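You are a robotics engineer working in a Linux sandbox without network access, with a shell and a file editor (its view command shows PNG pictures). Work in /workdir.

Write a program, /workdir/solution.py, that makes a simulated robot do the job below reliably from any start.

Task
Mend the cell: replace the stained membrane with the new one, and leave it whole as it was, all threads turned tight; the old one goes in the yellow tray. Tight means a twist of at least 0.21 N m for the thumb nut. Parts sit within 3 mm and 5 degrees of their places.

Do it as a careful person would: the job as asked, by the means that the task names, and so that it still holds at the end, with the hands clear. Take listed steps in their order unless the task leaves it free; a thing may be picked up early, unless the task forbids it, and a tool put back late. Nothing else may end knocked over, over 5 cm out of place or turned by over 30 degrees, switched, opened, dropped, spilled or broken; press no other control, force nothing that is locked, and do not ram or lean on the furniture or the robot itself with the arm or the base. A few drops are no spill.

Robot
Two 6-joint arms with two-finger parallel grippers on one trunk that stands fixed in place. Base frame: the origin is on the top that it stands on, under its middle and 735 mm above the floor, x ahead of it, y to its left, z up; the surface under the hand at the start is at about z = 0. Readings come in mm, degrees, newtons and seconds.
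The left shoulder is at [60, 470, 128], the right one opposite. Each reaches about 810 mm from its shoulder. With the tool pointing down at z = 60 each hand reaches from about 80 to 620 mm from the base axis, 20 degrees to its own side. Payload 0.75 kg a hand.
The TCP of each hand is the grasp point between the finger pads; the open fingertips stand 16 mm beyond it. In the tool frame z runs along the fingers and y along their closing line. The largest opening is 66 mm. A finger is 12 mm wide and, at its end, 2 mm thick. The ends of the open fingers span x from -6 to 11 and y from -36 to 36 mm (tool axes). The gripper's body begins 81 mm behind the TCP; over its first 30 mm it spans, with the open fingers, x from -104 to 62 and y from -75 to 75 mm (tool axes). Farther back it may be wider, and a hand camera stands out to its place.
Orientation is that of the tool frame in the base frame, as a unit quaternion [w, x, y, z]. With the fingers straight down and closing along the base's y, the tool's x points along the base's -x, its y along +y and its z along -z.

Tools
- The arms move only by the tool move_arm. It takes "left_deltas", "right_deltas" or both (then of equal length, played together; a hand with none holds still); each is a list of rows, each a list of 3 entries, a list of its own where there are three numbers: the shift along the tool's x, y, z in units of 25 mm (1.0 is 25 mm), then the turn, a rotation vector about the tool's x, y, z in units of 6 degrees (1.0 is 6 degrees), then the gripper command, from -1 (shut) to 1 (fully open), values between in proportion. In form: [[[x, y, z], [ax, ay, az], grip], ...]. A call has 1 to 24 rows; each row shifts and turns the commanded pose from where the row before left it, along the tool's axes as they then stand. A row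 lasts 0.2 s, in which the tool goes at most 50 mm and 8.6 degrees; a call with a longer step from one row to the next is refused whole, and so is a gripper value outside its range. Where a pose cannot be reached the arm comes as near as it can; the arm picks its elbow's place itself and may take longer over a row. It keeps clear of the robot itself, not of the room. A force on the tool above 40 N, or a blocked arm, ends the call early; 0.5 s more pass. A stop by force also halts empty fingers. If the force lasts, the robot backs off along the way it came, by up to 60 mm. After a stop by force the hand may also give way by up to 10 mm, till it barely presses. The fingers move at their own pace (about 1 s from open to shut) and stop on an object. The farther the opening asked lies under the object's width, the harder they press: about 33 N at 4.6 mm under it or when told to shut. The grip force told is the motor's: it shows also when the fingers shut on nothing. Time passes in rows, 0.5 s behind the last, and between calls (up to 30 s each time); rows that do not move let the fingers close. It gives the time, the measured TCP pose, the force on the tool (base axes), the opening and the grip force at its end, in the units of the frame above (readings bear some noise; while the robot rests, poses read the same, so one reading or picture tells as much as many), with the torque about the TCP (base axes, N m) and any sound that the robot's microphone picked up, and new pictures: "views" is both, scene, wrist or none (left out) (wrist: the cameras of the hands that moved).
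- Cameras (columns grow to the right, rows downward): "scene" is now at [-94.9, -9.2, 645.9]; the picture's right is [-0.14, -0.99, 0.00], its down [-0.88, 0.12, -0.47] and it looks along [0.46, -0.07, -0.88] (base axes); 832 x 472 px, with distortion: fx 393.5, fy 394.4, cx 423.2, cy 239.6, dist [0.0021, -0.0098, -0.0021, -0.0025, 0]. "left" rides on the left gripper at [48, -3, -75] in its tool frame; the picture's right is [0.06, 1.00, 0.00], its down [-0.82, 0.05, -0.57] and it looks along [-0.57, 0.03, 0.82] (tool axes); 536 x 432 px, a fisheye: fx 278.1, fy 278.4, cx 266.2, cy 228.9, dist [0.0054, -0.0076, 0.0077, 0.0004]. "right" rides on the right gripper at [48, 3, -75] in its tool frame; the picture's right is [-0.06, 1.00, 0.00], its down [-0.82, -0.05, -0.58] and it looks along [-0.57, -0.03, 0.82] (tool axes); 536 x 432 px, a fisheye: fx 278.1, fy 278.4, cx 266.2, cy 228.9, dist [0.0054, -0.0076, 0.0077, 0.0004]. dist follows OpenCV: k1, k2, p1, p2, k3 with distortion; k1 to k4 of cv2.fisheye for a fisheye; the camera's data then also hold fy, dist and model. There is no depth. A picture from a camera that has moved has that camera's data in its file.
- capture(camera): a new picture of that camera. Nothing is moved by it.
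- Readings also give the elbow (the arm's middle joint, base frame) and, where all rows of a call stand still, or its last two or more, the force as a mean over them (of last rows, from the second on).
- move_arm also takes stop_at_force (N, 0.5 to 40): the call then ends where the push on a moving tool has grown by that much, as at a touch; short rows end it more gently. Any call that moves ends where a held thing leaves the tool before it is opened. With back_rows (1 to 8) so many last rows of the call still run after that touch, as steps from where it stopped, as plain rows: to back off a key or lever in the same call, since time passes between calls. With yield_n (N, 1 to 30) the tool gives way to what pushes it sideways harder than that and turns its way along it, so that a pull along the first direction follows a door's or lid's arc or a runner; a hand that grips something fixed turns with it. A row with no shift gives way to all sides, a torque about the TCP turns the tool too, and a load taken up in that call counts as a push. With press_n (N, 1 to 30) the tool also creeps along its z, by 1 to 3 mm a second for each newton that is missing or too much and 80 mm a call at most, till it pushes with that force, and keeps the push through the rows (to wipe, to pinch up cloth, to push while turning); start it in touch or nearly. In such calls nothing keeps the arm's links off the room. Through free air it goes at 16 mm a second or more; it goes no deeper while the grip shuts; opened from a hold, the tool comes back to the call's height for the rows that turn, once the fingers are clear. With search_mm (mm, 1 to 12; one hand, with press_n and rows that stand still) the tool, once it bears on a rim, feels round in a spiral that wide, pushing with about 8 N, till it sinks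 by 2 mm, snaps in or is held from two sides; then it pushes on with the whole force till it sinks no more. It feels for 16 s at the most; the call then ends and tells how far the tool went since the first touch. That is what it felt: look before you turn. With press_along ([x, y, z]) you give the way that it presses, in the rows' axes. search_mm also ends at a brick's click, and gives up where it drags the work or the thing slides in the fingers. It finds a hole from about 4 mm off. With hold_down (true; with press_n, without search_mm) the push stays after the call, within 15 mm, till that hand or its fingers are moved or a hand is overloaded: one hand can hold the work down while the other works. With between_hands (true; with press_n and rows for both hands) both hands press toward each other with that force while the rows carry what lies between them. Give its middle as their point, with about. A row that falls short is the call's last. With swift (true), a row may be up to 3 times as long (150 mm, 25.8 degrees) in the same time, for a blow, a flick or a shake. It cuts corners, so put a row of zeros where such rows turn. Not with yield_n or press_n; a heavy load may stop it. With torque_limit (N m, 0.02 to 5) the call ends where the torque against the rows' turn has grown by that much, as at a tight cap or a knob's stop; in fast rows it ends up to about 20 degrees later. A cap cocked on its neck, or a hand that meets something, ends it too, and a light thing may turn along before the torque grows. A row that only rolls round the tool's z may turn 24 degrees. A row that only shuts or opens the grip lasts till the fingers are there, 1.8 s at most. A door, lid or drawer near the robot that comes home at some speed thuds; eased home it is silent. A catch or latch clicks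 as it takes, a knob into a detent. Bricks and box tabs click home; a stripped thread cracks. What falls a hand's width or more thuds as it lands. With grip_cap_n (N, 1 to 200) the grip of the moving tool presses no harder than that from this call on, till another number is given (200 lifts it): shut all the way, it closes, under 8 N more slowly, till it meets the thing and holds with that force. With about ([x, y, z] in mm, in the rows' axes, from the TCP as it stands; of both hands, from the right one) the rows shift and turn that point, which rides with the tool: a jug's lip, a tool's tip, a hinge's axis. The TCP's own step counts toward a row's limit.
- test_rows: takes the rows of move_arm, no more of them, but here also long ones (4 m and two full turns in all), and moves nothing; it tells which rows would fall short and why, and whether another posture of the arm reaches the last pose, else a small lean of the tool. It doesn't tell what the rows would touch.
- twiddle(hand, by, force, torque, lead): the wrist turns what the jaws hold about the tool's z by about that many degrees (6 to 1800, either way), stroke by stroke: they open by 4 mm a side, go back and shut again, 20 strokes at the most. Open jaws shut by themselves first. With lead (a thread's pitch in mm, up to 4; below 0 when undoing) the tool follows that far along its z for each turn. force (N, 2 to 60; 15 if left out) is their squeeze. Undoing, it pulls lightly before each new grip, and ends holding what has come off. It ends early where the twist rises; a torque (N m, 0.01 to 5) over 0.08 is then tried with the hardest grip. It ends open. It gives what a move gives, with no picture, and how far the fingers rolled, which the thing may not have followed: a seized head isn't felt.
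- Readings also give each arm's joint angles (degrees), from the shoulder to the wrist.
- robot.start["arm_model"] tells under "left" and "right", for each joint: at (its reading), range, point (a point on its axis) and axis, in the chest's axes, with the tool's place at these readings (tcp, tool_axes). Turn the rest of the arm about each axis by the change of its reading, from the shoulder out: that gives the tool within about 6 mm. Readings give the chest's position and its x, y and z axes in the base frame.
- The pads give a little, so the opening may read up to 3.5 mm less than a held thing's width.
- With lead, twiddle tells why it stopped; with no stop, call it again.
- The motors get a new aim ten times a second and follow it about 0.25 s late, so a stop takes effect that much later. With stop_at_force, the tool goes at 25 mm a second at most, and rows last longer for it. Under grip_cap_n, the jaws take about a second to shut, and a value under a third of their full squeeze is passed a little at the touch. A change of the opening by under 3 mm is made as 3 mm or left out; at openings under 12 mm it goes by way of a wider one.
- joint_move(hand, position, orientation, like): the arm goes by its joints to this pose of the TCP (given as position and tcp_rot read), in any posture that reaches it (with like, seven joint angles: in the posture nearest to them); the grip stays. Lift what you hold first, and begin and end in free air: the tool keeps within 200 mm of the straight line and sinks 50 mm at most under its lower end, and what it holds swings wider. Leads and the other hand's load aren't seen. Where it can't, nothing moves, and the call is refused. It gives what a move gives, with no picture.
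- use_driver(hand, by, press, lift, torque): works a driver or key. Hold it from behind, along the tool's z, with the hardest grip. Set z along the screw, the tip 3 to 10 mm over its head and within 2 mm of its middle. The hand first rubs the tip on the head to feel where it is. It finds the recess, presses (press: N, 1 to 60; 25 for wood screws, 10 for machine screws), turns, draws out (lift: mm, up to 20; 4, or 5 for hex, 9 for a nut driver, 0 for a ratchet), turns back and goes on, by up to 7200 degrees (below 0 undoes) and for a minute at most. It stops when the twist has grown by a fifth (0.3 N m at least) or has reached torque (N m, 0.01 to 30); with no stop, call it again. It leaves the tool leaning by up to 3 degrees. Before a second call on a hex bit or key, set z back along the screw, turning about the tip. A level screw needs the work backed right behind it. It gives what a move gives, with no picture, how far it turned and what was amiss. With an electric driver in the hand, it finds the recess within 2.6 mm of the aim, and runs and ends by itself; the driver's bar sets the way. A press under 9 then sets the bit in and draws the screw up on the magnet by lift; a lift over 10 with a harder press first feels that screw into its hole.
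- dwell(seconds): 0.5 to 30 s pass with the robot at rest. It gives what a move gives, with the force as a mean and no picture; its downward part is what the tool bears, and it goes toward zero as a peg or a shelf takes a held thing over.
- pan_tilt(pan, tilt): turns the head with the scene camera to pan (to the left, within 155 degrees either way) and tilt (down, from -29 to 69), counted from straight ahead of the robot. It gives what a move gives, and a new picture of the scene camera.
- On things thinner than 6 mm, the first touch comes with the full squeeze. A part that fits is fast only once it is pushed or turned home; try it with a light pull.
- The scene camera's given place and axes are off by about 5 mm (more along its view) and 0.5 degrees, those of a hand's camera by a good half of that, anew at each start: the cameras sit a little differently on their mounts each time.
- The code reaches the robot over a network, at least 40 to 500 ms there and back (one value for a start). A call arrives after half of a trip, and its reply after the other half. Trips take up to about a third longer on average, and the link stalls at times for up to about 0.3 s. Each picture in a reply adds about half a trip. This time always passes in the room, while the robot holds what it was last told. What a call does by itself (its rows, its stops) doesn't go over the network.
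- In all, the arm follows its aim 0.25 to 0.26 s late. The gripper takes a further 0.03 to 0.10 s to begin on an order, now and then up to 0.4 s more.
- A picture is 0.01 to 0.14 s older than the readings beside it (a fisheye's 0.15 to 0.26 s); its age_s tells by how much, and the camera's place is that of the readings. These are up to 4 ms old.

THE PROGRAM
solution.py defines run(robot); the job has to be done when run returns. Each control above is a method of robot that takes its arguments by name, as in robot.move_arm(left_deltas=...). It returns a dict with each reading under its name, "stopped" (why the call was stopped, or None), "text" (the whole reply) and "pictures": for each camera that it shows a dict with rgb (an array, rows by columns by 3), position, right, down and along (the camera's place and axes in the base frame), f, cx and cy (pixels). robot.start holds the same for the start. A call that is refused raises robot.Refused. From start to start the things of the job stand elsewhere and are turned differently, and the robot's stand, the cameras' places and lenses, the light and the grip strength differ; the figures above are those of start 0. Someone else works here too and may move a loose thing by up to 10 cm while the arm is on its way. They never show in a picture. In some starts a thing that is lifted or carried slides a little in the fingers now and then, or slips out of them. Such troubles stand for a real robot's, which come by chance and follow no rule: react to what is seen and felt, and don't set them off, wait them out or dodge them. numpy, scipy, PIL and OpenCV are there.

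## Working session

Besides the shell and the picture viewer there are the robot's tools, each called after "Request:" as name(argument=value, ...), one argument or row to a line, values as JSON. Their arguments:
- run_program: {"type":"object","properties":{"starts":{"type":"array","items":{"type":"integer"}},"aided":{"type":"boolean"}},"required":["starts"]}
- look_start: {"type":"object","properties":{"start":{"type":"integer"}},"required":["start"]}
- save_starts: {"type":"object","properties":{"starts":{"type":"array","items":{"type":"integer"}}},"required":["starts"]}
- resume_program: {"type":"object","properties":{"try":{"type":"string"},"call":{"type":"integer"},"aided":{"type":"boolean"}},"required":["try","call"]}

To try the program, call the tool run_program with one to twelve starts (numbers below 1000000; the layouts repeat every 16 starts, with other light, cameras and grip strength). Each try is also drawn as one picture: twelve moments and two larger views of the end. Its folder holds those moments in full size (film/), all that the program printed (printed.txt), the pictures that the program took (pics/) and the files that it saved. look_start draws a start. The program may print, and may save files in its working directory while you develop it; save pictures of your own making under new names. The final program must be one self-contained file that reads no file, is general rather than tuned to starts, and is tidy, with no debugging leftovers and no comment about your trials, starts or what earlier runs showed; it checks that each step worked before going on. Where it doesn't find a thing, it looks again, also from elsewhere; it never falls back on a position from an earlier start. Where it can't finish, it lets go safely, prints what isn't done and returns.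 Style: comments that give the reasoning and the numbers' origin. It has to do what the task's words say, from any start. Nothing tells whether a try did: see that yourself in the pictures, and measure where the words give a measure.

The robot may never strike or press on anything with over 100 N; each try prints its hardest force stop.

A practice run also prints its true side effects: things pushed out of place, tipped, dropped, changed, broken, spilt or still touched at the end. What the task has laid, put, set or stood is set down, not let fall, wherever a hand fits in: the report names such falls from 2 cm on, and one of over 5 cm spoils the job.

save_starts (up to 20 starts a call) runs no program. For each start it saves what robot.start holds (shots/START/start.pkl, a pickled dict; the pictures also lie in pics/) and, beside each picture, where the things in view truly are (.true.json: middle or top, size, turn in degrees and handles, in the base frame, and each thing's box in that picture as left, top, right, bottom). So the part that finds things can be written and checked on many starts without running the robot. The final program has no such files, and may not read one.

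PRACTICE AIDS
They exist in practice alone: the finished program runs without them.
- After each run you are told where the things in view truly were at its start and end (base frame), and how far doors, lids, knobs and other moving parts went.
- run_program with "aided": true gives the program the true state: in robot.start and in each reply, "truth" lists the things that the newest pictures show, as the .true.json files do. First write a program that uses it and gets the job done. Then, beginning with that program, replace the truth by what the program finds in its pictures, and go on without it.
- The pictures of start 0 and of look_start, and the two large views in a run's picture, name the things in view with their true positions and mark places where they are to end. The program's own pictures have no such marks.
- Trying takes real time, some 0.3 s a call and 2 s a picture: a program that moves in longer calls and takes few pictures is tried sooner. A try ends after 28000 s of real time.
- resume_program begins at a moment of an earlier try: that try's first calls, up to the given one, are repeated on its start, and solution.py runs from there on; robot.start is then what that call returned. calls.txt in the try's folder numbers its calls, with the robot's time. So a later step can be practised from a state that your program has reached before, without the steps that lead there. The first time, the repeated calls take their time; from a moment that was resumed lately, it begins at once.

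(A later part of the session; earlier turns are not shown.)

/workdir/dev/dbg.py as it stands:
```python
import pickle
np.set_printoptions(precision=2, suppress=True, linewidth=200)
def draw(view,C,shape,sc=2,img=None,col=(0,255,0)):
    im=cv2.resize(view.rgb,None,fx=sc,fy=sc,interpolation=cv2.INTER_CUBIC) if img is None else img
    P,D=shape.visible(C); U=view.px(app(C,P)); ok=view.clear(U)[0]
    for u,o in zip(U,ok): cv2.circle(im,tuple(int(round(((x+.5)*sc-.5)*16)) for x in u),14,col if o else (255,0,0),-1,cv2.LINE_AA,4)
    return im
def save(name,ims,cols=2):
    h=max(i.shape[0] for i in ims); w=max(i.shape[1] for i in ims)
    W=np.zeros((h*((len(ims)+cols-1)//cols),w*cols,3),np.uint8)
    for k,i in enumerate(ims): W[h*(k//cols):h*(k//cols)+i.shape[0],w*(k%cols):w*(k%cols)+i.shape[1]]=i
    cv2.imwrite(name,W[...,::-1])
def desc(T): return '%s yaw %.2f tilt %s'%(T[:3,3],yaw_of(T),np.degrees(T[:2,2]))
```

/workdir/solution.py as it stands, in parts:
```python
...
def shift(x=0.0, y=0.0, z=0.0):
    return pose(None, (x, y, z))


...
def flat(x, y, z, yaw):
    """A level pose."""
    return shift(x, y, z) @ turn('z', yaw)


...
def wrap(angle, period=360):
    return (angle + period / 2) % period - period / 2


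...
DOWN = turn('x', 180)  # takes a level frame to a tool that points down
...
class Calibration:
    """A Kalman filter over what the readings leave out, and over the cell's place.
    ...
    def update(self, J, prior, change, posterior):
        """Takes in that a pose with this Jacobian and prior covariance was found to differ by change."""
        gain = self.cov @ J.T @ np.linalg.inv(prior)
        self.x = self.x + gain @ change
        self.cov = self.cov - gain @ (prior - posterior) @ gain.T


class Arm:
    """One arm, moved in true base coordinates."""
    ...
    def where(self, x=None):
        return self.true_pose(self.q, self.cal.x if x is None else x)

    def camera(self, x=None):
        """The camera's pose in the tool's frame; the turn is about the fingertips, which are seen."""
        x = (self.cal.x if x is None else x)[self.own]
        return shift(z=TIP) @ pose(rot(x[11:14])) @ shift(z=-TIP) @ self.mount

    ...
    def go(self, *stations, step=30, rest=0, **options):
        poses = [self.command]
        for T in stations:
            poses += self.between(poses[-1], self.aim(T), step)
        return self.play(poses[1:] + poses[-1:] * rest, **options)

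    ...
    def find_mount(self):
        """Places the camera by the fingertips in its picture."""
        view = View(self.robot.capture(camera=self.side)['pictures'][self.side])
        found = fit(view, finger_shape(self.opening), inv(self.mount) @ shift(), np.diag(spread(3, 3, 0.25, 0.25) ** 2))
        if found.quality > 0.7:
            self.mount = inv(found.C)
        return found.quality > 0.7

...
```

View /workdir/pics/m2.png

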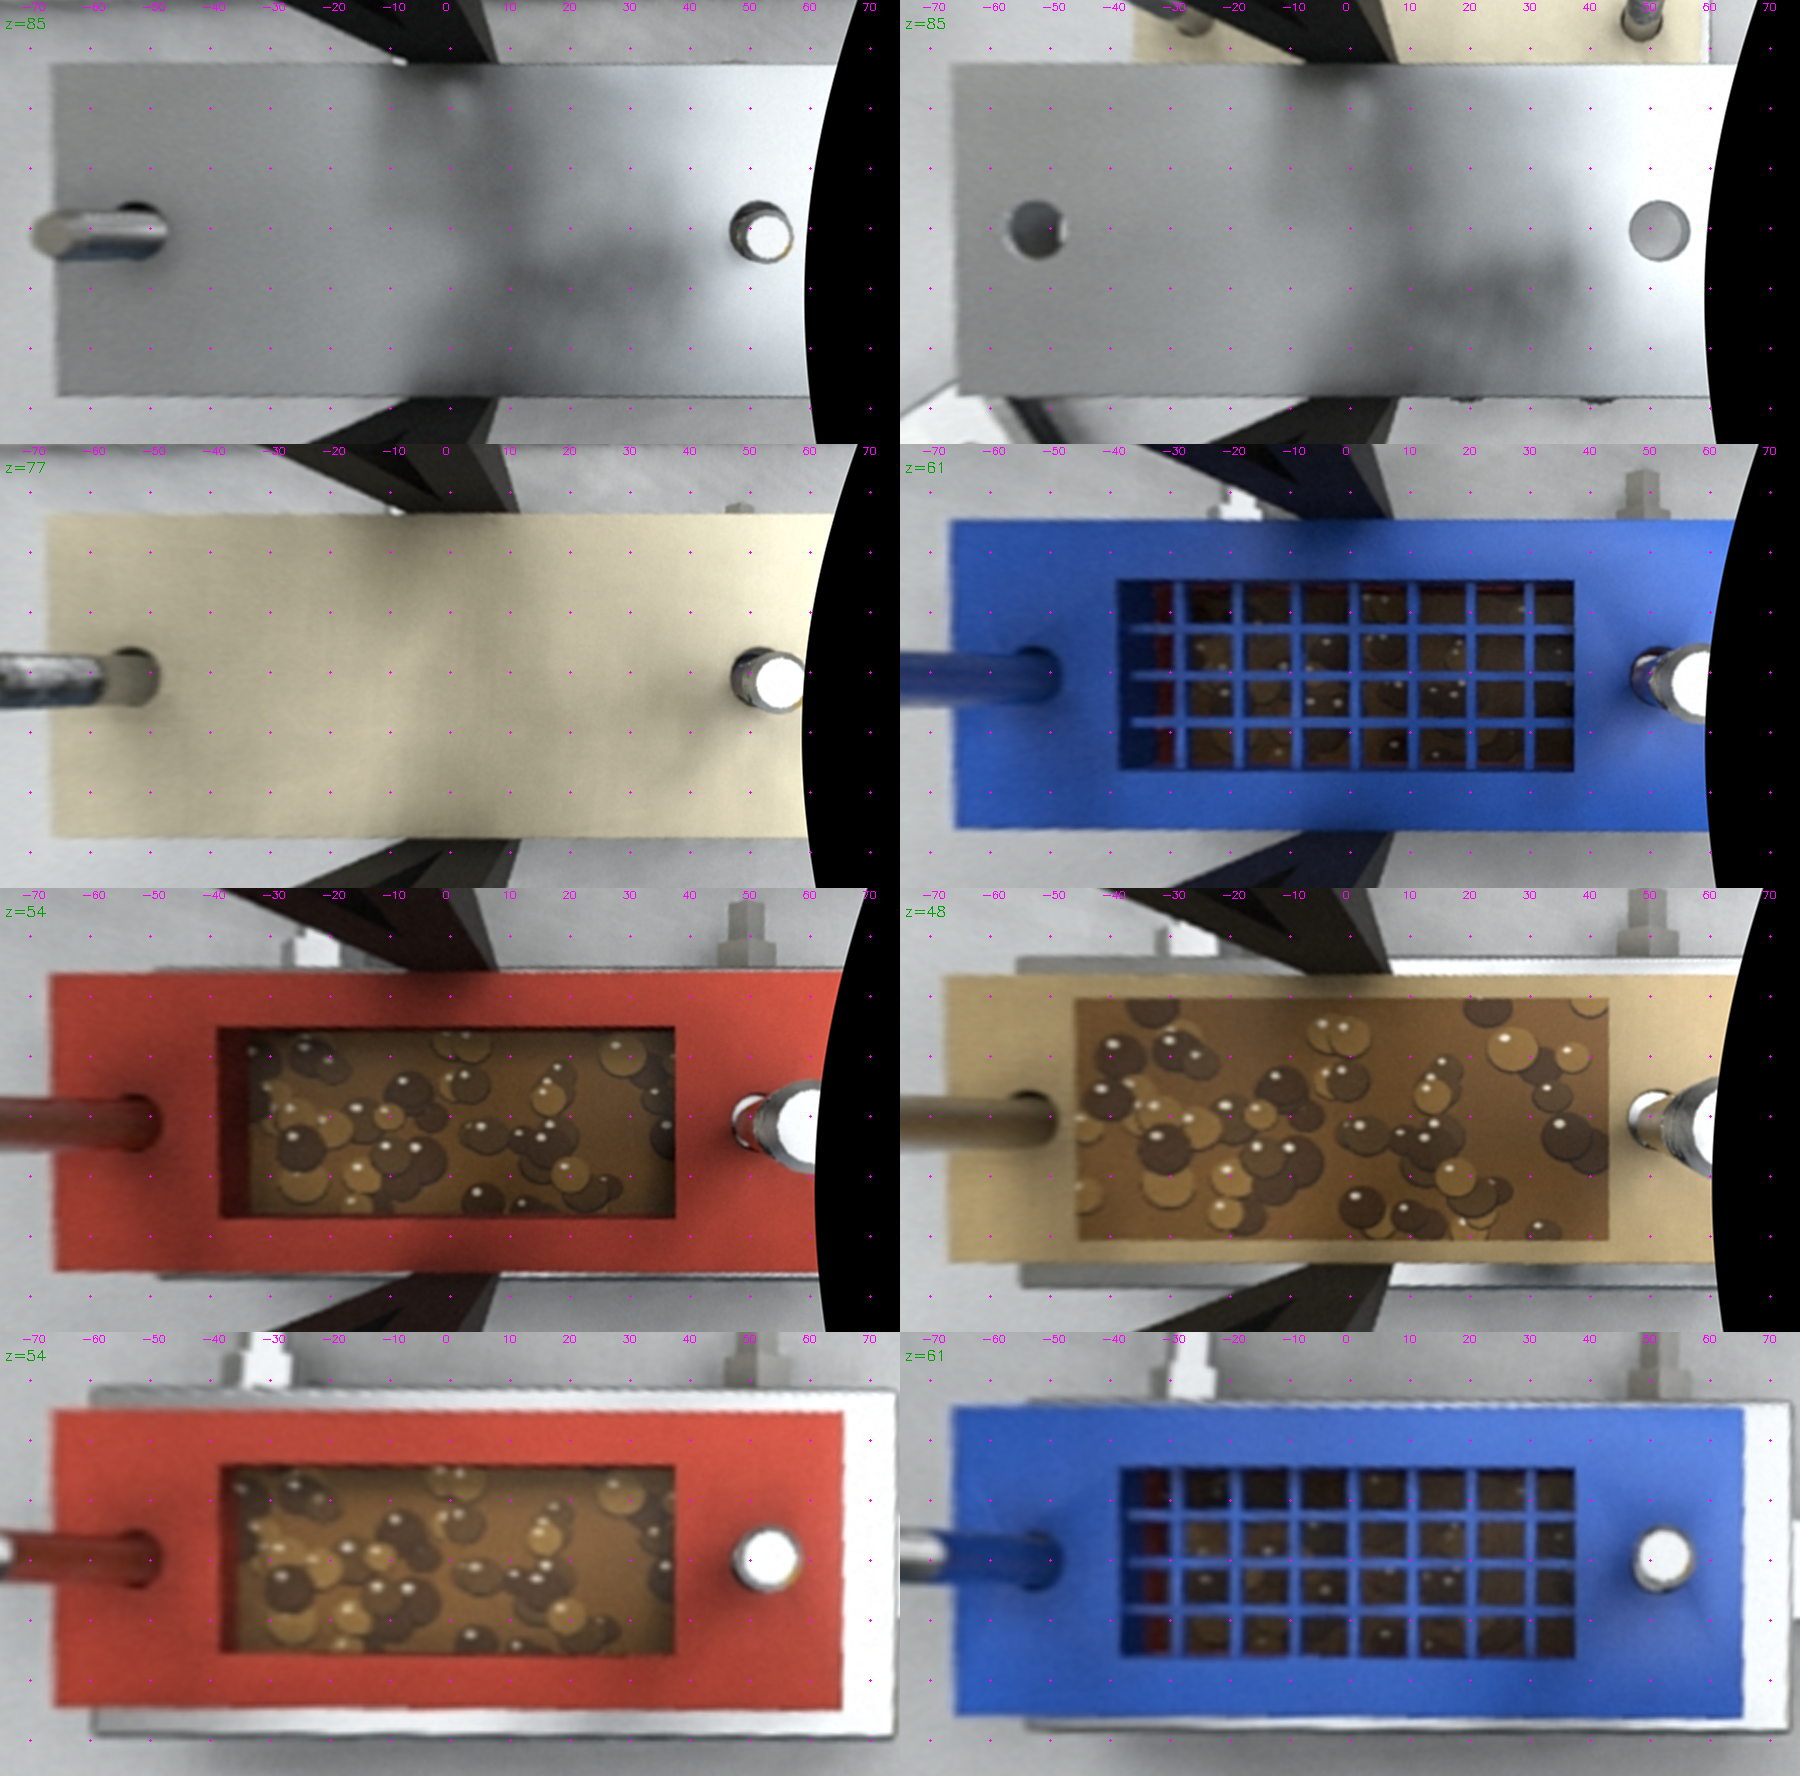

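View /workdir/pics/m.png

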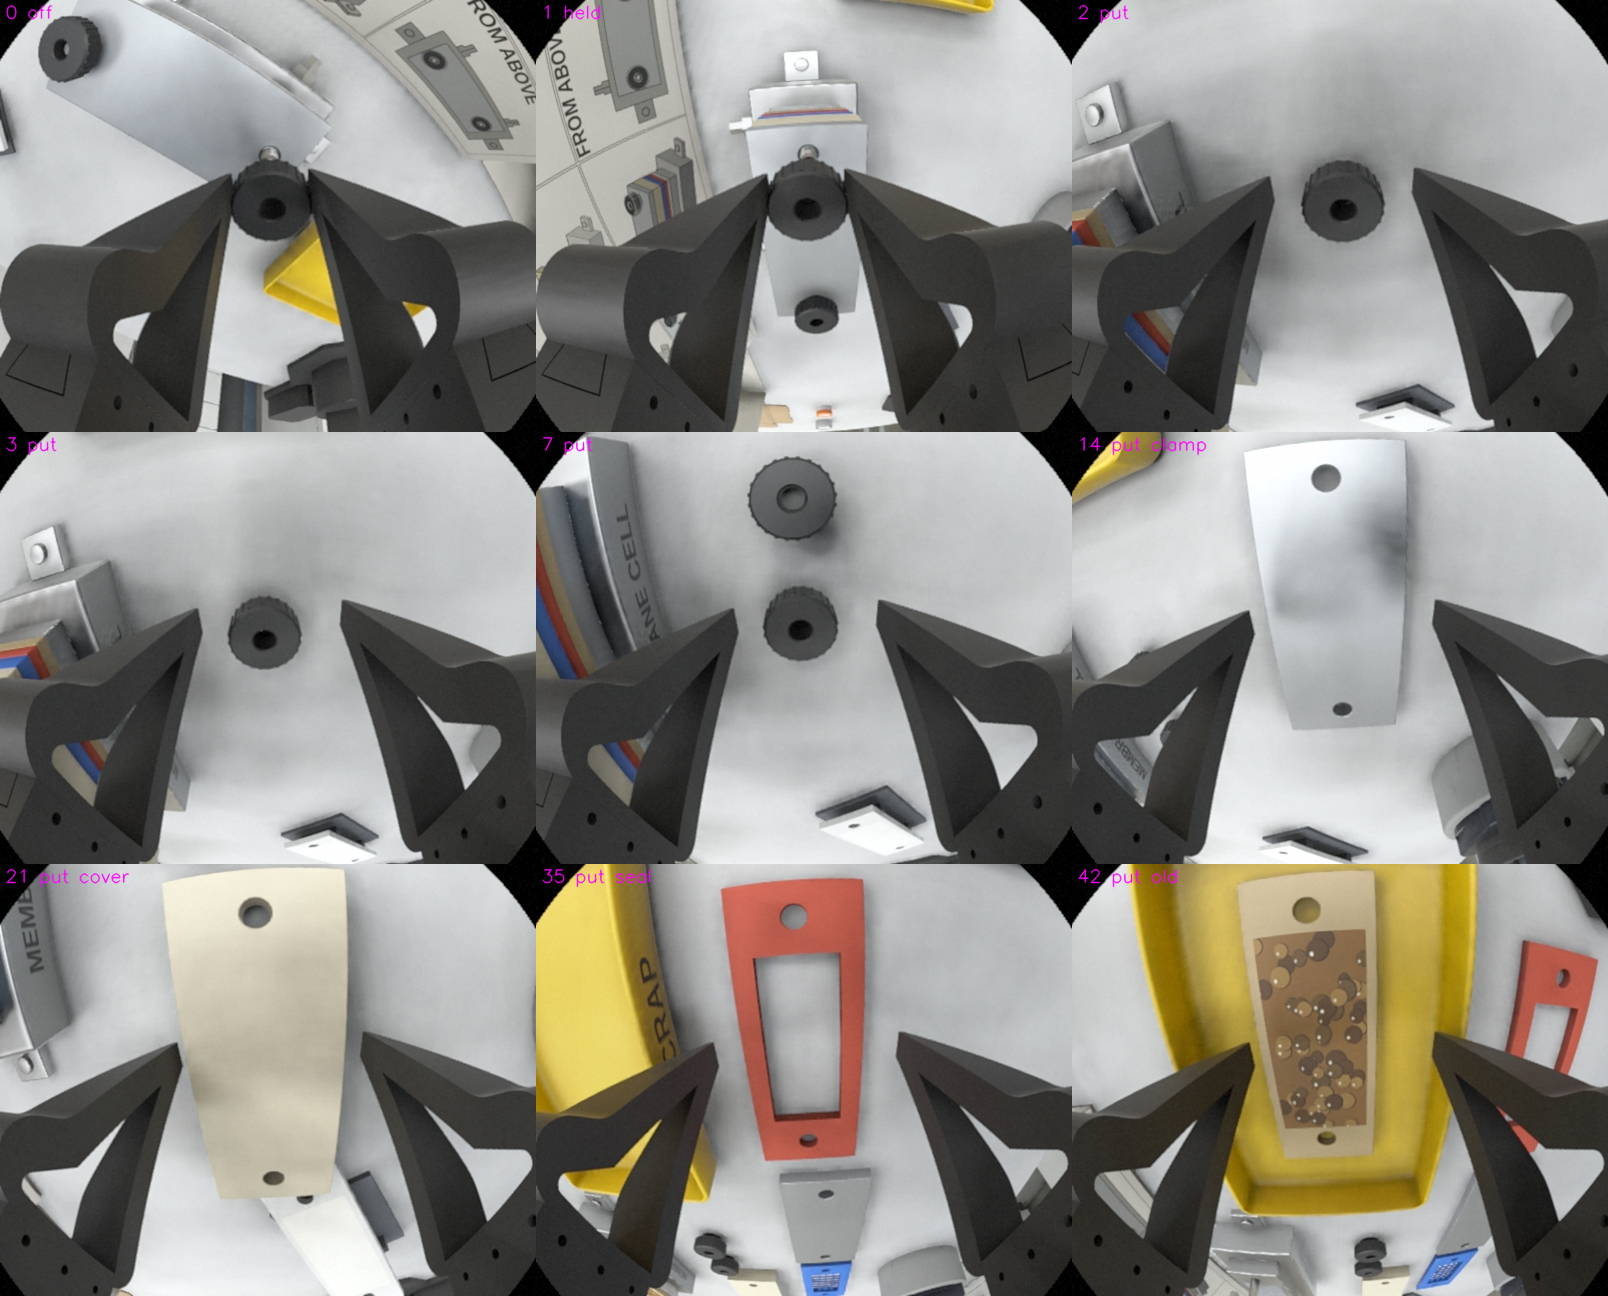

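```bash
cd /workdir; cat > dev/job_collect.py <<'E'
def run(robot):
    log=[]
    try: main(robot,log)
    finally: pickle.dump(log,open('log.pkl','wb'))
def main(robot,log):
    tr={t['name']:t for t in robot.start['truth']}
    cal=Calibration()
    L=Arm(robot,'left',cal); R=Arm(robot,'right',cal)
    log.append(dict(tag='start',start={k:v for k,v in robot.start.items() if k!='pictures'}))
    for A in (L,R): A.go(flat(200,A.sign*330,270,A.sign*110)@DOWN,step=40)
    for pan,tilt in ((0,69),(0,55)):
        r=robot.pan_tilt(pan=pan,tilt=tilt); log.append(dict(tag='scene',pic=r['pictures']['scene'],truth=r['truth']))
        tr.update({t['name']:t for t in r['truth']})
    def snap(A,tag):
        r=robot.capture(camera=A.side); log.append(dict(tag=tag,side=A.side,pic=r['pictures'][A.side],cam=A.where()@A.camera(),tool=A.where(),mount=A.mount,q=A.q,truth=r.get('truth'),opening=A.opening))
    for A in (L,R): print('mount',A.find_mount(),A.mount[:3,3])
    for name,A,zs in (('new membrane',L,(150,75)),('tray',R,(170,90))):
        t=tr[name]; c=t['centre']
        if name=='tray' and c[1]>0: A=L
        yaw=A.sign*90+wrap(t['yaw']-A.sign*90,180)
        for z in zs:
            A.go(flat(c[0],c[1],z,yaw)@shift(10)@DOWN,rest=3); snap(A,name)
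        A.go(flat(c[0],c[1],200,yaw)@DOWN,flat(200,A.sign*330,270,A.sign*110)@DOWN,step=40)
    r=robot.pan_tilt(pan=0,tilt=69); log.append(dict(tag='scene',pic=r['pictures']['scene'],truth=r['truth']))
E
cat src/*.py dev/dbg.py dev/job_collect.py > solution.py
```

```text
(no output)
```

Request:
run_program(
  starts=[16,17,18,19,20,21,22,23],
  aided=true,
)

```text
start 16: the program ran to its end; ended at 23 s after 17 calls; force stops 0; side effects: none; picture: runs/008_start16/film.png
truly, at the start (base frame, mm): new membrane middle [153.0, 152.0, 21.0], turned -56.0 degrees; seal frame middle [310.0, -65.0, 51.0], turned -90.0 degrees; feed spacer middle [310.0, -65.0, 57.0], turned -90.0 degrees; cover block middle [310.0, -65.0, 69.0], turned -90.0 degrees; clamp plate middle [310.0, -65.0, 81.0], turned -90.0 degrees; thumb nut middle [310.0, -13.0, 93.0], turned -90.0 degrees; thumb nut middle [310.0, -117.0, 93.0], turned -90.0 degrees; stained membrane middle [310.0, -65.0, 45.0], turned -90.0 degrees; yellow tray inside top [230.0, -300.0, 4.0], turned -90.0 degrees; cell leaflet middle [488.0, -63.0, 133.0], turned -89.0 degrees; tray middle [230.0, -300.0, 14.0], turned -90.0 degrees; membrane rest middle [153.0, 152.0, 9.0], turned -56.0 degrees; model leaflet middle [620.0, -391.0, 133.0], turned 0.0 degrees; box leaflet middle [620.0, 262.0, 133.0], turned -180.0 degrees; oxygen stem middle [382.0, -600.0, 53.0], turned 90.0 degrees; oxygen stem middle [319.0, -600.0, 53.0], turned 90.0 degrees
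truly, at the end (base frame, mm): new membrane middle [153.0, 152.0, 21.0], turned -56.0 degrees; seal frame middle [310.0, -65.0, 51.0], turned -90.0 degrees; feed spacer middle [310.0, -65.0, 57.0], turned -90.0 degrees; cover block middle [310.0, -65.0, 69.0], turned -90.0 degrees; clamp plate middle [310.0, -65.0, 81.0], turned -90.0 degrees; thumb nut middle [310.0, -13.0, 93.0], turned -90.0 degrees; thumb nut middle [310.0, -117.0, 93.0], turned -90.0 degrees; stained membrane middle [310.0, -65.0, 45.0], turned -90.0 degrees; yellow tray inside top [230.0, -300.0, 4.0], turned -90.0 degrees; tray middle [230.0, -300.0, 14.0], turned -90.0 degrees; desiccant pot middle [300.0, 470.0, 10.0], turned 175.0 degrees; membrane rest middle [153.0, 152.0, 9.0], turned -56.0 degrees; oxygen stem middle [255.0, -600.0, 53.0], turned 90.0 degrees; oxygen stem middle [319.0, -600.0, 53.0], turned 90.0 degrees; oxygen stem middle [382.0, -600.0, 53.0], turned 90.0 degrees; powder tin middle [300.0, 590.0, 10.0], turned -170.0 degrees
truly, parts that move: brown sample box right front ear turns from 90 (shut) to 0 (open) degrees: -0 at the start, -0 to -0 on the way, -0 at the end
mount True [ 45.37  -1.28 -71.79]
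mount True [ 46.78   4.42 -76.93]

start 17: the program ran to its end; ended at 27 s after 17 calls; force stops 0; side effects: none; picture: runs/008_start17/film.png
truly, at the start (base frame, mm): new membrane middle [93.0, 150.0, 21.0], turned -86.0 degrees; seal frame middle [260.0, 35.0, 51.0], turned -90.0 degrees; feed spacer middle [260.0, 35.0, 57.0], turned -90.0 degrees; cover block middle [260.0, 35.0, 69.0], turned -90.0 degrees; clamp plate middle [260.0, 35.0, 81.0], turned -90.0 degrees; thumb nut middle [260.0, 87.0, 93.0], turned -90.0 degrees; thumb nut middle [260.0, -17.0, 93.0], turned -90.0 degrees; stained membrane middle [260.0, 35.0, 45.0], turned -90.0 degrees; yellow tray inside top [180.0, -200.0, 4.0], turned -90.0 degrees; cell leaflet middle [454.0, 35.0, 133.0], turned -90.0 degrees; tray middle [180.0, -200.0, 14.0], turned -90.0 degrees; membrane rest middle [93.0, 150.0, 9.0], turned -86.0 degrees; model leaflet middle [570.0, -291.0, 133.0], turned 0.0 degrees; box leaflet middle [570.0, 362.0, 133.0], turned -180.0 degrees; oxygen stem middle [332.0, -500.0, 53.0], turned 90.0 degrees; oxygen stem middle [269.0, -500.0, 53.0], turned 90.0 degrees
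truly, at the end (base frame, mm): new membrane middle [93.0, 150.0, 21.0], turned -86.0 degrees; seal frame middle [260.0, 35.0, 51.0], turned -90.0 degrees; feed spacer middle [260.0, 35.0, 57.0], turned -90.0 degrees; cover block middle [260.0, 35.0, 69.0], turned -90.0 degrees; clamp plate middle [260.0, 35.0, 81.0], turned -90.0 degrees; thumb nut middle [260.0, 87.0, 93.0], turned -90.0 degrees; thumb nut middle [260.0, -17.0, 93.0], turned -90.0 degrees; stained membrane middle [260.0, 35.0, 45.0], turned -90.0 degrees; yellow tray inside top [180.0, -200.0, 4.0], turned -90.0 degrees; oxygen stem middle [205.0, -500.0, 53.0], turned 90.0 degrees; oxygen stem middle [269.0, -500.0, 53.0], turned 90.0 degrees; oxygen stem middle [332.0, -500.0, 53.0], turned 90.0 degrees; tray middle [180.0, -200.0, 14.0], turned -90.0 degrees; oxygen stem middle [395.0, -500.0, 53.0], turned 90.0 degrees; spacer tube middle [202.0, -580.0, 44.0], turned 0.0 degrees; membrane rest middle [93.0, 150.0, 9.0], turned -86.0 degrees
truly, parts that move: brown sample box right front ear turns from 90 (shut) to 0 (open) degrees: -0 at the start, -0 to -0 on the way, -0 at the end
mount True [ 47.    -1.86 -74.  ]
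mount True [ 41.35   2.33 -72.99]

start 18: the program ran to its end; ended at 25 s after 17 calls; force stops 0; side effects: none; picture: runs/008_start18/film.png
truly, at the start (base frame, mm): new membrane middle [132.0, 50.0, 21.0], turned -59.0 degrees; seal frame middle [310.0, -65.0, 51.0], turned -90.0 degrees; feed spacer middle [310.0, -65.0, 57.0], turned -90.0 degrees; cover block middle [310.0, -65.0, 69.0], turned -90.0 degrees; clamp plate middle [310.0, -65.0, 81.0], turned -90.0 degrees; thumb nut middle [310.0, -13.0, 93.0], turned -90.0 degrees; thumb nut middle [310.0, -117.0, 93.0], turned -90.0 degrees; stained membrane middle [310.0, -65.0, 45.0], turned -90.0 degrees; yellow tray inside top [230.0, -300.0, 4.0], turned -90.0 degrees; brown sample box inner wall middle [403.0, 520.0, 2.0], turned to 0.0 degrees (shut 90.0, open 0.0); brown sample box wall top middle [430.0, 520.0, 2.0], turned to -0.0 degrees (shut 90.0, open 0.0); desiccant pot middle [300.0, 470.0, 10.0], turned 175.0 degrees; brown sample box front wall middle [457.0, 520.0, 2.0], turned to -0.0 degrees (shut 90.0, open 0.0); brown sample box right front ear middle [456.0, 415.0, 2.0], turned to -0.0 degrees (shut 90.0, open 0.0); tray middle [230.0, -300.0, 14.0], turned -90.0 degrees; powder tin middle [300.0, 590.0, 10.0], turned -170.0 degrees
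truly, at the end (base frame, mm): new membrane middle [132.0, 50.0, 21.0], turned -59.0 degrees; seal frame middle [310.0, -65.0, 51.0], turned -90.0 degrees; feed spacer middle [310.0, -65.0, 57.0], turned -90.0 degrees; cover block middle [310.0, -65.0, 69.0], turned -90.0 degrees; clamp plate middle [310.0, -65.0, 81.0], turned -90.0 degrees; thumb nut middle [310.0, -13.0, 93.0], turned -90.0 degrees; thumb nut middle [310.0, -117.0, 93.0], turned -90.0 degrees; stained membrane middle [310.0, -65.0, 45.0], turned -90.0 degrees; yellow tray inside top [230.0, -300.0, 4.0], turned -90.0 degrees; tray middle [230.0, -300.0, 14.0], turned -90.0 degrees; desiccant pot middle [300.0, 470.0, 10.0], turned 175.0 degrees; oxygen stem middle [255.0, -600.0, 53.0], turned 90.0 degrees; oxygen stem middle [319.0, -600.0, 53.0], turned 90.0 degrees; brown sample box right front ear middle [456.0, 415.0, 2.0], turned to -0.0 degrees (shut 90.0, open 0.0); oxygen stem middle [382.0, -600.0, 53.0], turned 90.0 degrees; powder tin middle [300.0, 590.0, 10.0], turned -170.0 degrees
truly, parts that move: brown sample box inner wall turns from 90 (shut) to 0 (open) degrees: 0 at the start, 0 to 0 on the way, 0 at the end; brown sample box wall top turns from 90 (shut) to 0 (open) degrees: -0 at the start, -0 to -0 on the way, -0 at the end; brown sample box front wall turns from 90 (shut) to 0 (open) degrees: -0 at the start, -0 to -0 on the way, -0 at the end; brown sample box right front ear turns from 90 (shut) to 0 (open) degrees: -0 at the start, -0 to -0 on the way, -0 at the end
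mount True [ 50.51  -4.11 -79.15]
mount True [ 51.01   3.13 -79.51]

start 19: the program ran to its end; ended at 27 s after 17 calls; force stops 0; side effects: none; picture: runs/008_start19/film.png
truly, at the start (base frame, mm): new membrane middle [215.0, 335.0, 21.0], turned -109.0 degrees; seal frame middle [260.0, 85.0, 51.0], turned -90.0 degrees; feed spacer middle [260.0, 85.0, 57.0], turned -90.0 degrees; cover block middle [260.0, 85.0, 69.0], turned -90.0 degrees; clamp plate middle [260.0, 85.0, 81.0], turned -90.0 degrees; thumb nut middle [260.0, 137.0, 93.0], turned -90.0 degrees; thumb nut middle [260.0, 33.0, 93.0], turned -90.0 degrees; stained membrane middle [260.0, 85.0, 45.0], turned -90.0 degrees; yellow tray inside top [180.0, -150.0, 4.0], turned -90.0 degrees; cell leaflet middle [454.0, 85.0, 133.0], turned -90.0 degrees; membrane rest middle [215.0, 335.0, 9.0], turned -109.0 degrees; tray middle [180.0, -150.0, 14.0], turned -90.0 degrees; box leaflet middle [570.0, 412.0, 133.0], turned -180.0 degrees; brown sample box right front ear middle [406.0, 565.0, 2.0], turned to -0.0 degrees (shut 90.0, open 0.0); model leaflet middle [570.0, -241.0, 133.0], turned 0.0 degrees; desiccant pot middle [250.0, 620.0, 10.0], turned 175.0 degrees
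truly, at the end (base frame, mm): new membrane middle [215.0, 335.0, 21.0], turned -109.0 degrees; seal frame middle [260.0, 85.0, 51.0], turned -90.0 degrees; feed spacer middle [260.0, 85.0, 57.0], turned -90.0 degrees; cover block middle [260.0, 85.0, 69.0], turned -90.0 degrees; clamp plate middle [260.0, 85.0, 81.0], turned -90.0 degrees; thumb nut middle [260.0, 137.0, 93.0], turned -90.0 degrees; thumb nut middle [260.0, 33.0, 93.0], turned -90.0 degrees; stained membrane middle [260.0, 85.0, 45.0], turned -90.0 degrees; yellow tray inside top [180.0, -150.0, 4.0], turned -90.0 degrees; oxygen stem middle [205.0, -450.0, 53.0], turned 90.0 degrees; oxygen stem middle [269.0, -450.0, 53.0], turned 90.0 degrees; membrane rest middle [215.0, 335.0, 9.0], turned -109.0 degrees; oxygen stem middle [332.0, -450.0, 53.0], turned 90.0 degrees; spacer tube middle [202.0, -530.0, 44.0], turned 0.0 degrees; oxygen stem middle [395.0, -450.0, 53.0], turned 90.0 degrees; spacer tube middle [251.0, -530.0, 44.0], turned 0.0 degrees
truly, parts that move: brown sample box right front ear turns from 90 (shut) to 0 (open) degrees: -0 at the start, -0 to -0 on the way, -0 at the end
mount True [ 46.83  -4.86 -74.55]
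mount True [ 42.83   3.97 -72.62]

start 20: the program ran to its end; ended at 30 s after 17 calls; force stops 0; side effects: none; picture: runs/008_start20/film.png
truly, at the start (base frame, mm): new membrane middle [223.0, 315.0, 21.0], turned -102.0 degrees; seal frame middle [310.0, 35.0, 51.0], turned -90.0 degrees; feed spacer middle [310.0, 35.0, 57.0], turned -90.0 degrees; cover block middle [310.0, 35.0, 69.0], turned -90.0 degrees; clamp plate middle [310.0, 35.0, 81.0], turned -90.0 degrees; thumb nut middle [310.0, 87.0, 93.0], turned -90.0 degrees; thumb nut middle [310.0, -17.0, 93.0], turned -90.0 degrees; stained membrane middle [310.0, 35.0, 45.0], turned -90.0 degrees; yellow tray inside top [230.0, -200.0, 4.0], turned -90.0 degrees; cell leaflet middle [504.0, 35.0, 133.0], turned -90.0 degrees; tray middle [230.0, -200.0, 14.0], turned -90.0 degrees; membrane rest middle [223.0, 315.0, 9.0], turned -102.0 degrees; model leaflet middle [620.0, -291.0, 133.0], turned 0.0 degrees; box leaflet middle [620.0, 362.0, 133.0], turned -180.0 degrees; oxygen stem middle [319.0, -500.0, 53.0], turned 90.0 degrees; oxygen stem middle [382.0, -500.0, 53.0], turned 90.0 degrees
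truly, at the end (base frame, mm): new membrane middle [223.0, 315.0, 21.0], turned -102.0 degrees; seal frame middle [310.0, 35.0, 51.0], turned -90.0 degrees; feed spacer middle [310.0, 35.0, 57.0], turned -90.0 degrees; cover block middle [310.0, 35.0, 69.0], turned -90.0 degrees; clamp plate middle [310.0, 35.0, 81.0], turned -90.0 degrees; thumb nut middle [310.0, 87.0, 93.0], turned -90.0 degrees; thumb nut middle [310.0, -17.0, 93.0], turned -90.0 degrees; stained membrane middle [310.0, 35.0, 45.0], turned -90.0 degrees; yellow tray inside top [230.0, -200.0, 4.0], turned -90.0 degrees; oxygen stem middle [255.0, -500.0, 53.0], turned 90.0 degrees; membrane rest middle [223.0, 315.0, 9.0], turned -102.0 degrees; oxygen stem middle [319.0, -500.0, 53.0], turned 90.0 degrees; tray middle [230.0, -200.0, 14.0], turned -90.0 degrees; oxygen stem middle [382.0, -500.0, 53.0], turned 90.0 degrees; spacer tube middle [252.0, -580.0, 44.0], turned 0.0 degrees; spacer tube middle [301.0, -580.0, 44.0], turned 0.0 degrees
truly, parts that move: brown sample box right front ear turns from 90 (shut) to 0 (open) degrees: -0 at the start, -0 to -0 on the way, -0 at the end
mount True [ 49.18   0.25 -72.4 ]
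mount True [ 49.68   1.81 -76.84]

start 21: the simulator could not run this start; take another

start 22: the program ran to its end; ended at 24 s after 17 calls; force stops 0; side effects: none; picture: runs/008_start22/film.png
truly, at the start (base frame, mm): new membrane middle [246.0, 262.0, 21.0], turned -94.0 degrees; seal frame middle [310.0, 35.0, 51.0], turned -90.0 degrees; feed spacer middle [310.0, 35.0, 57.0], turned -90.0 degrees; cover block middle [310.0, 35.0, 69.0], turned -90.0 degrees; clamp plate middle [310.0, 35.0, 81.0], turned -90.0 degrees; thumb nut middle [310.0, 87.0, 93.0], turned -90.0 degrees; thumb nut middle [310.0, -17.0, 93.0], turned -90.0 degrees; stained membrane middle [310.0, 35.0, 45.0], turned -90.0 degrees; yellow tray inside top [230.0, -200.0, 4.0], turned -90.0 degrees; tray middle [230.0, -200.0, 14.0], turned -90.0 degrees; cell leaflet middle [481.0, 36.0, 133.0], turned -92.0 degrees; membrane rest middle [246.0, 262.0, 9.0], turned -94.0 degrees; box leaflet middle [620.0, 361.0, 133.0], turned -180.0 degrees
truly, at the end (base frame, mm): new membrane middle [246.0, 262.0, 21.0], turned -94.0 degrees; seal frame middle [310.0, 35.0, 51.0], turned -90.0 degrees; feed spacer middle [310.0, 35.0, 57.0], turned -90.0 degrees; cover block middle [310.0, 35.0, 69.0], turned -90.0 degrees; clamp plate middle [310.0, 35.0, 81.0], turned -90.0 degrees; thumb nut middle [310.0, 87.0, 93.0], turned -90.0 degrees; thumb nut middle [310.0, -17.0, 93.0], turned -90.0 degrees; stained membrane middle [310.0, 35.0, 45.0], turned -90.0 degrees; yellow tray inside top [230.0, -200.0, 4.0], turned -90.0 degrees; oxygen stem middle [255.0, -500.0, 53.0], turned 90.0 degrees; membrane rest middle [246.0, 262.0, 9.0], turned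 -94.0 degrees; oxygen stem middle [318.0, -500.0, 53.0], turned 90.0 degrees; tray middle [230.0, -200.0, 14.0], turned -90.0 degrees; oxygen stem middle [382.0, -500.0, 53.0], turned 90.0 degrees; spacer tube middle [252.0, -580.0, 44.0], turned 0.0 degrees; spacer tube middle [301.0, -580.0, 44.0], turned 0.0 degrees
truly, parts that move: brown sample box right front ear turns from 90 (shut) to 0 (open) degrees: -0 at the start, -0 to -0 on the way, -0 at the end; brown sample box inner wall turns from 90 (shut) to 0 (open) degrees: 0 at the start, 0 to 0 on the way, 0 at the end
mount True [ 46.74  -6.15 -77.16]
mount True [ 45.69   3.42 -76.3 ]

start 23: the program ran to its end; ended at 25 s after 17 calls; force stops 0; side effects: none; picture: runs/008_start23/film.png
truly, at the start (base frame, mm): new membrane middle [162.0, 220.0, 21.0], turned -77.0 degrees; seal frame middle [260.0, 35.0, 51.0], turned -90.0 degrees; feed spacer middle [260.0, 35.0, 57.0], turned -90.0 degrees; cover block middle [260.0, 35.0, 69.0], turned -90.0 degrees; clamp plate middle [260.0, 35.0, 81.0], turned -90.0 degrees; thumb nut middle [260.0, 87.0, 93.0], turned -90.0 degrees; thumb nut middle [260.0, -17.0, 93.0], turned -90.0 degrees; stained membrane middle [260.0, 35.0, 45.0], turned -90.0 degrees; yellow tray inside top [180.0, -200.0, 4.0], turned -90.0 degrees; cell leaflet middle [454.0, 35.0, 133.0], turned -90.0 degrees; tray middle [180.0, -200.0, 14.0], turned -90.0 degrees; membrane rest middle [162.0, 220.0, 9.0], turned -77.0 degrees; model leaflet middle [570.0, -291.0, 133.0], turned 0.0 degrees; oxygen stem middle [332.0, -500.0, 53.0], turned 90.0 degrees; oxygen stem middle [268.0, -500.0, 53.0], turned 90.0 degrees; oxygen stem middle [395.0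, -500.0, 53.0], turned 90.0 degrees
truly, at the end (base frame, mm): new membrane middle [162.0, 220.0, 21.0], turned -77.0 degrees; seal frame middle [260.0, 35.0, 51.0], turned -90.0 degrees; feed spacer middle [260.0, 35.0, 57.0], turned -90.0 degrees; cover block middle [260.0, 35.0, 69.0], turned -90.0 degrees; clamp plate middle [260.0, 35.0, 81.0], turned -90.0 degrees; thumb nut middle [260.0, 87.0, 93.0], turned -90.0 degrees; thumb nut middle [260.0, -17.0, 93.0], turned -90.0 degrees; stained membrane middle [260.0, 35.0, 45.0], turned -90.0 degrees; yellow tray inside top [180.0, -200.0, 4.0], turned -90.0 degrees; oxygen stem middle [205.0, -500.0, 53.0], turned 90.0 degrees; oxygen stem middle [268.0, -500.0, 53.0], turned 90.0 degrees; membrane rest middle [162.0, 220.0, 9.0], turned -77.0 degrees; tray middle [180.0, -200.0, 14.0], turned -90.0 degrees; oxygen stem middle [332.0, -500.0, 53.0], turned 90.0 degrees; oxygen stem middle [395.0, -500.0, 53.0], turned 90.0 degrees; spacer tube middle [202.0, -580.0, 44.0], turned 0.0 degrees
truly, parts that move: brown sample box right front ear turns from 90 (shut) to 0 (open) degrees: -0 at the start, -0 to -0 on the way, -0 at the end
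mount True [ 49.63  -2.42 -76.53]
mount True [ 48.9    4.41 -77.83]
```

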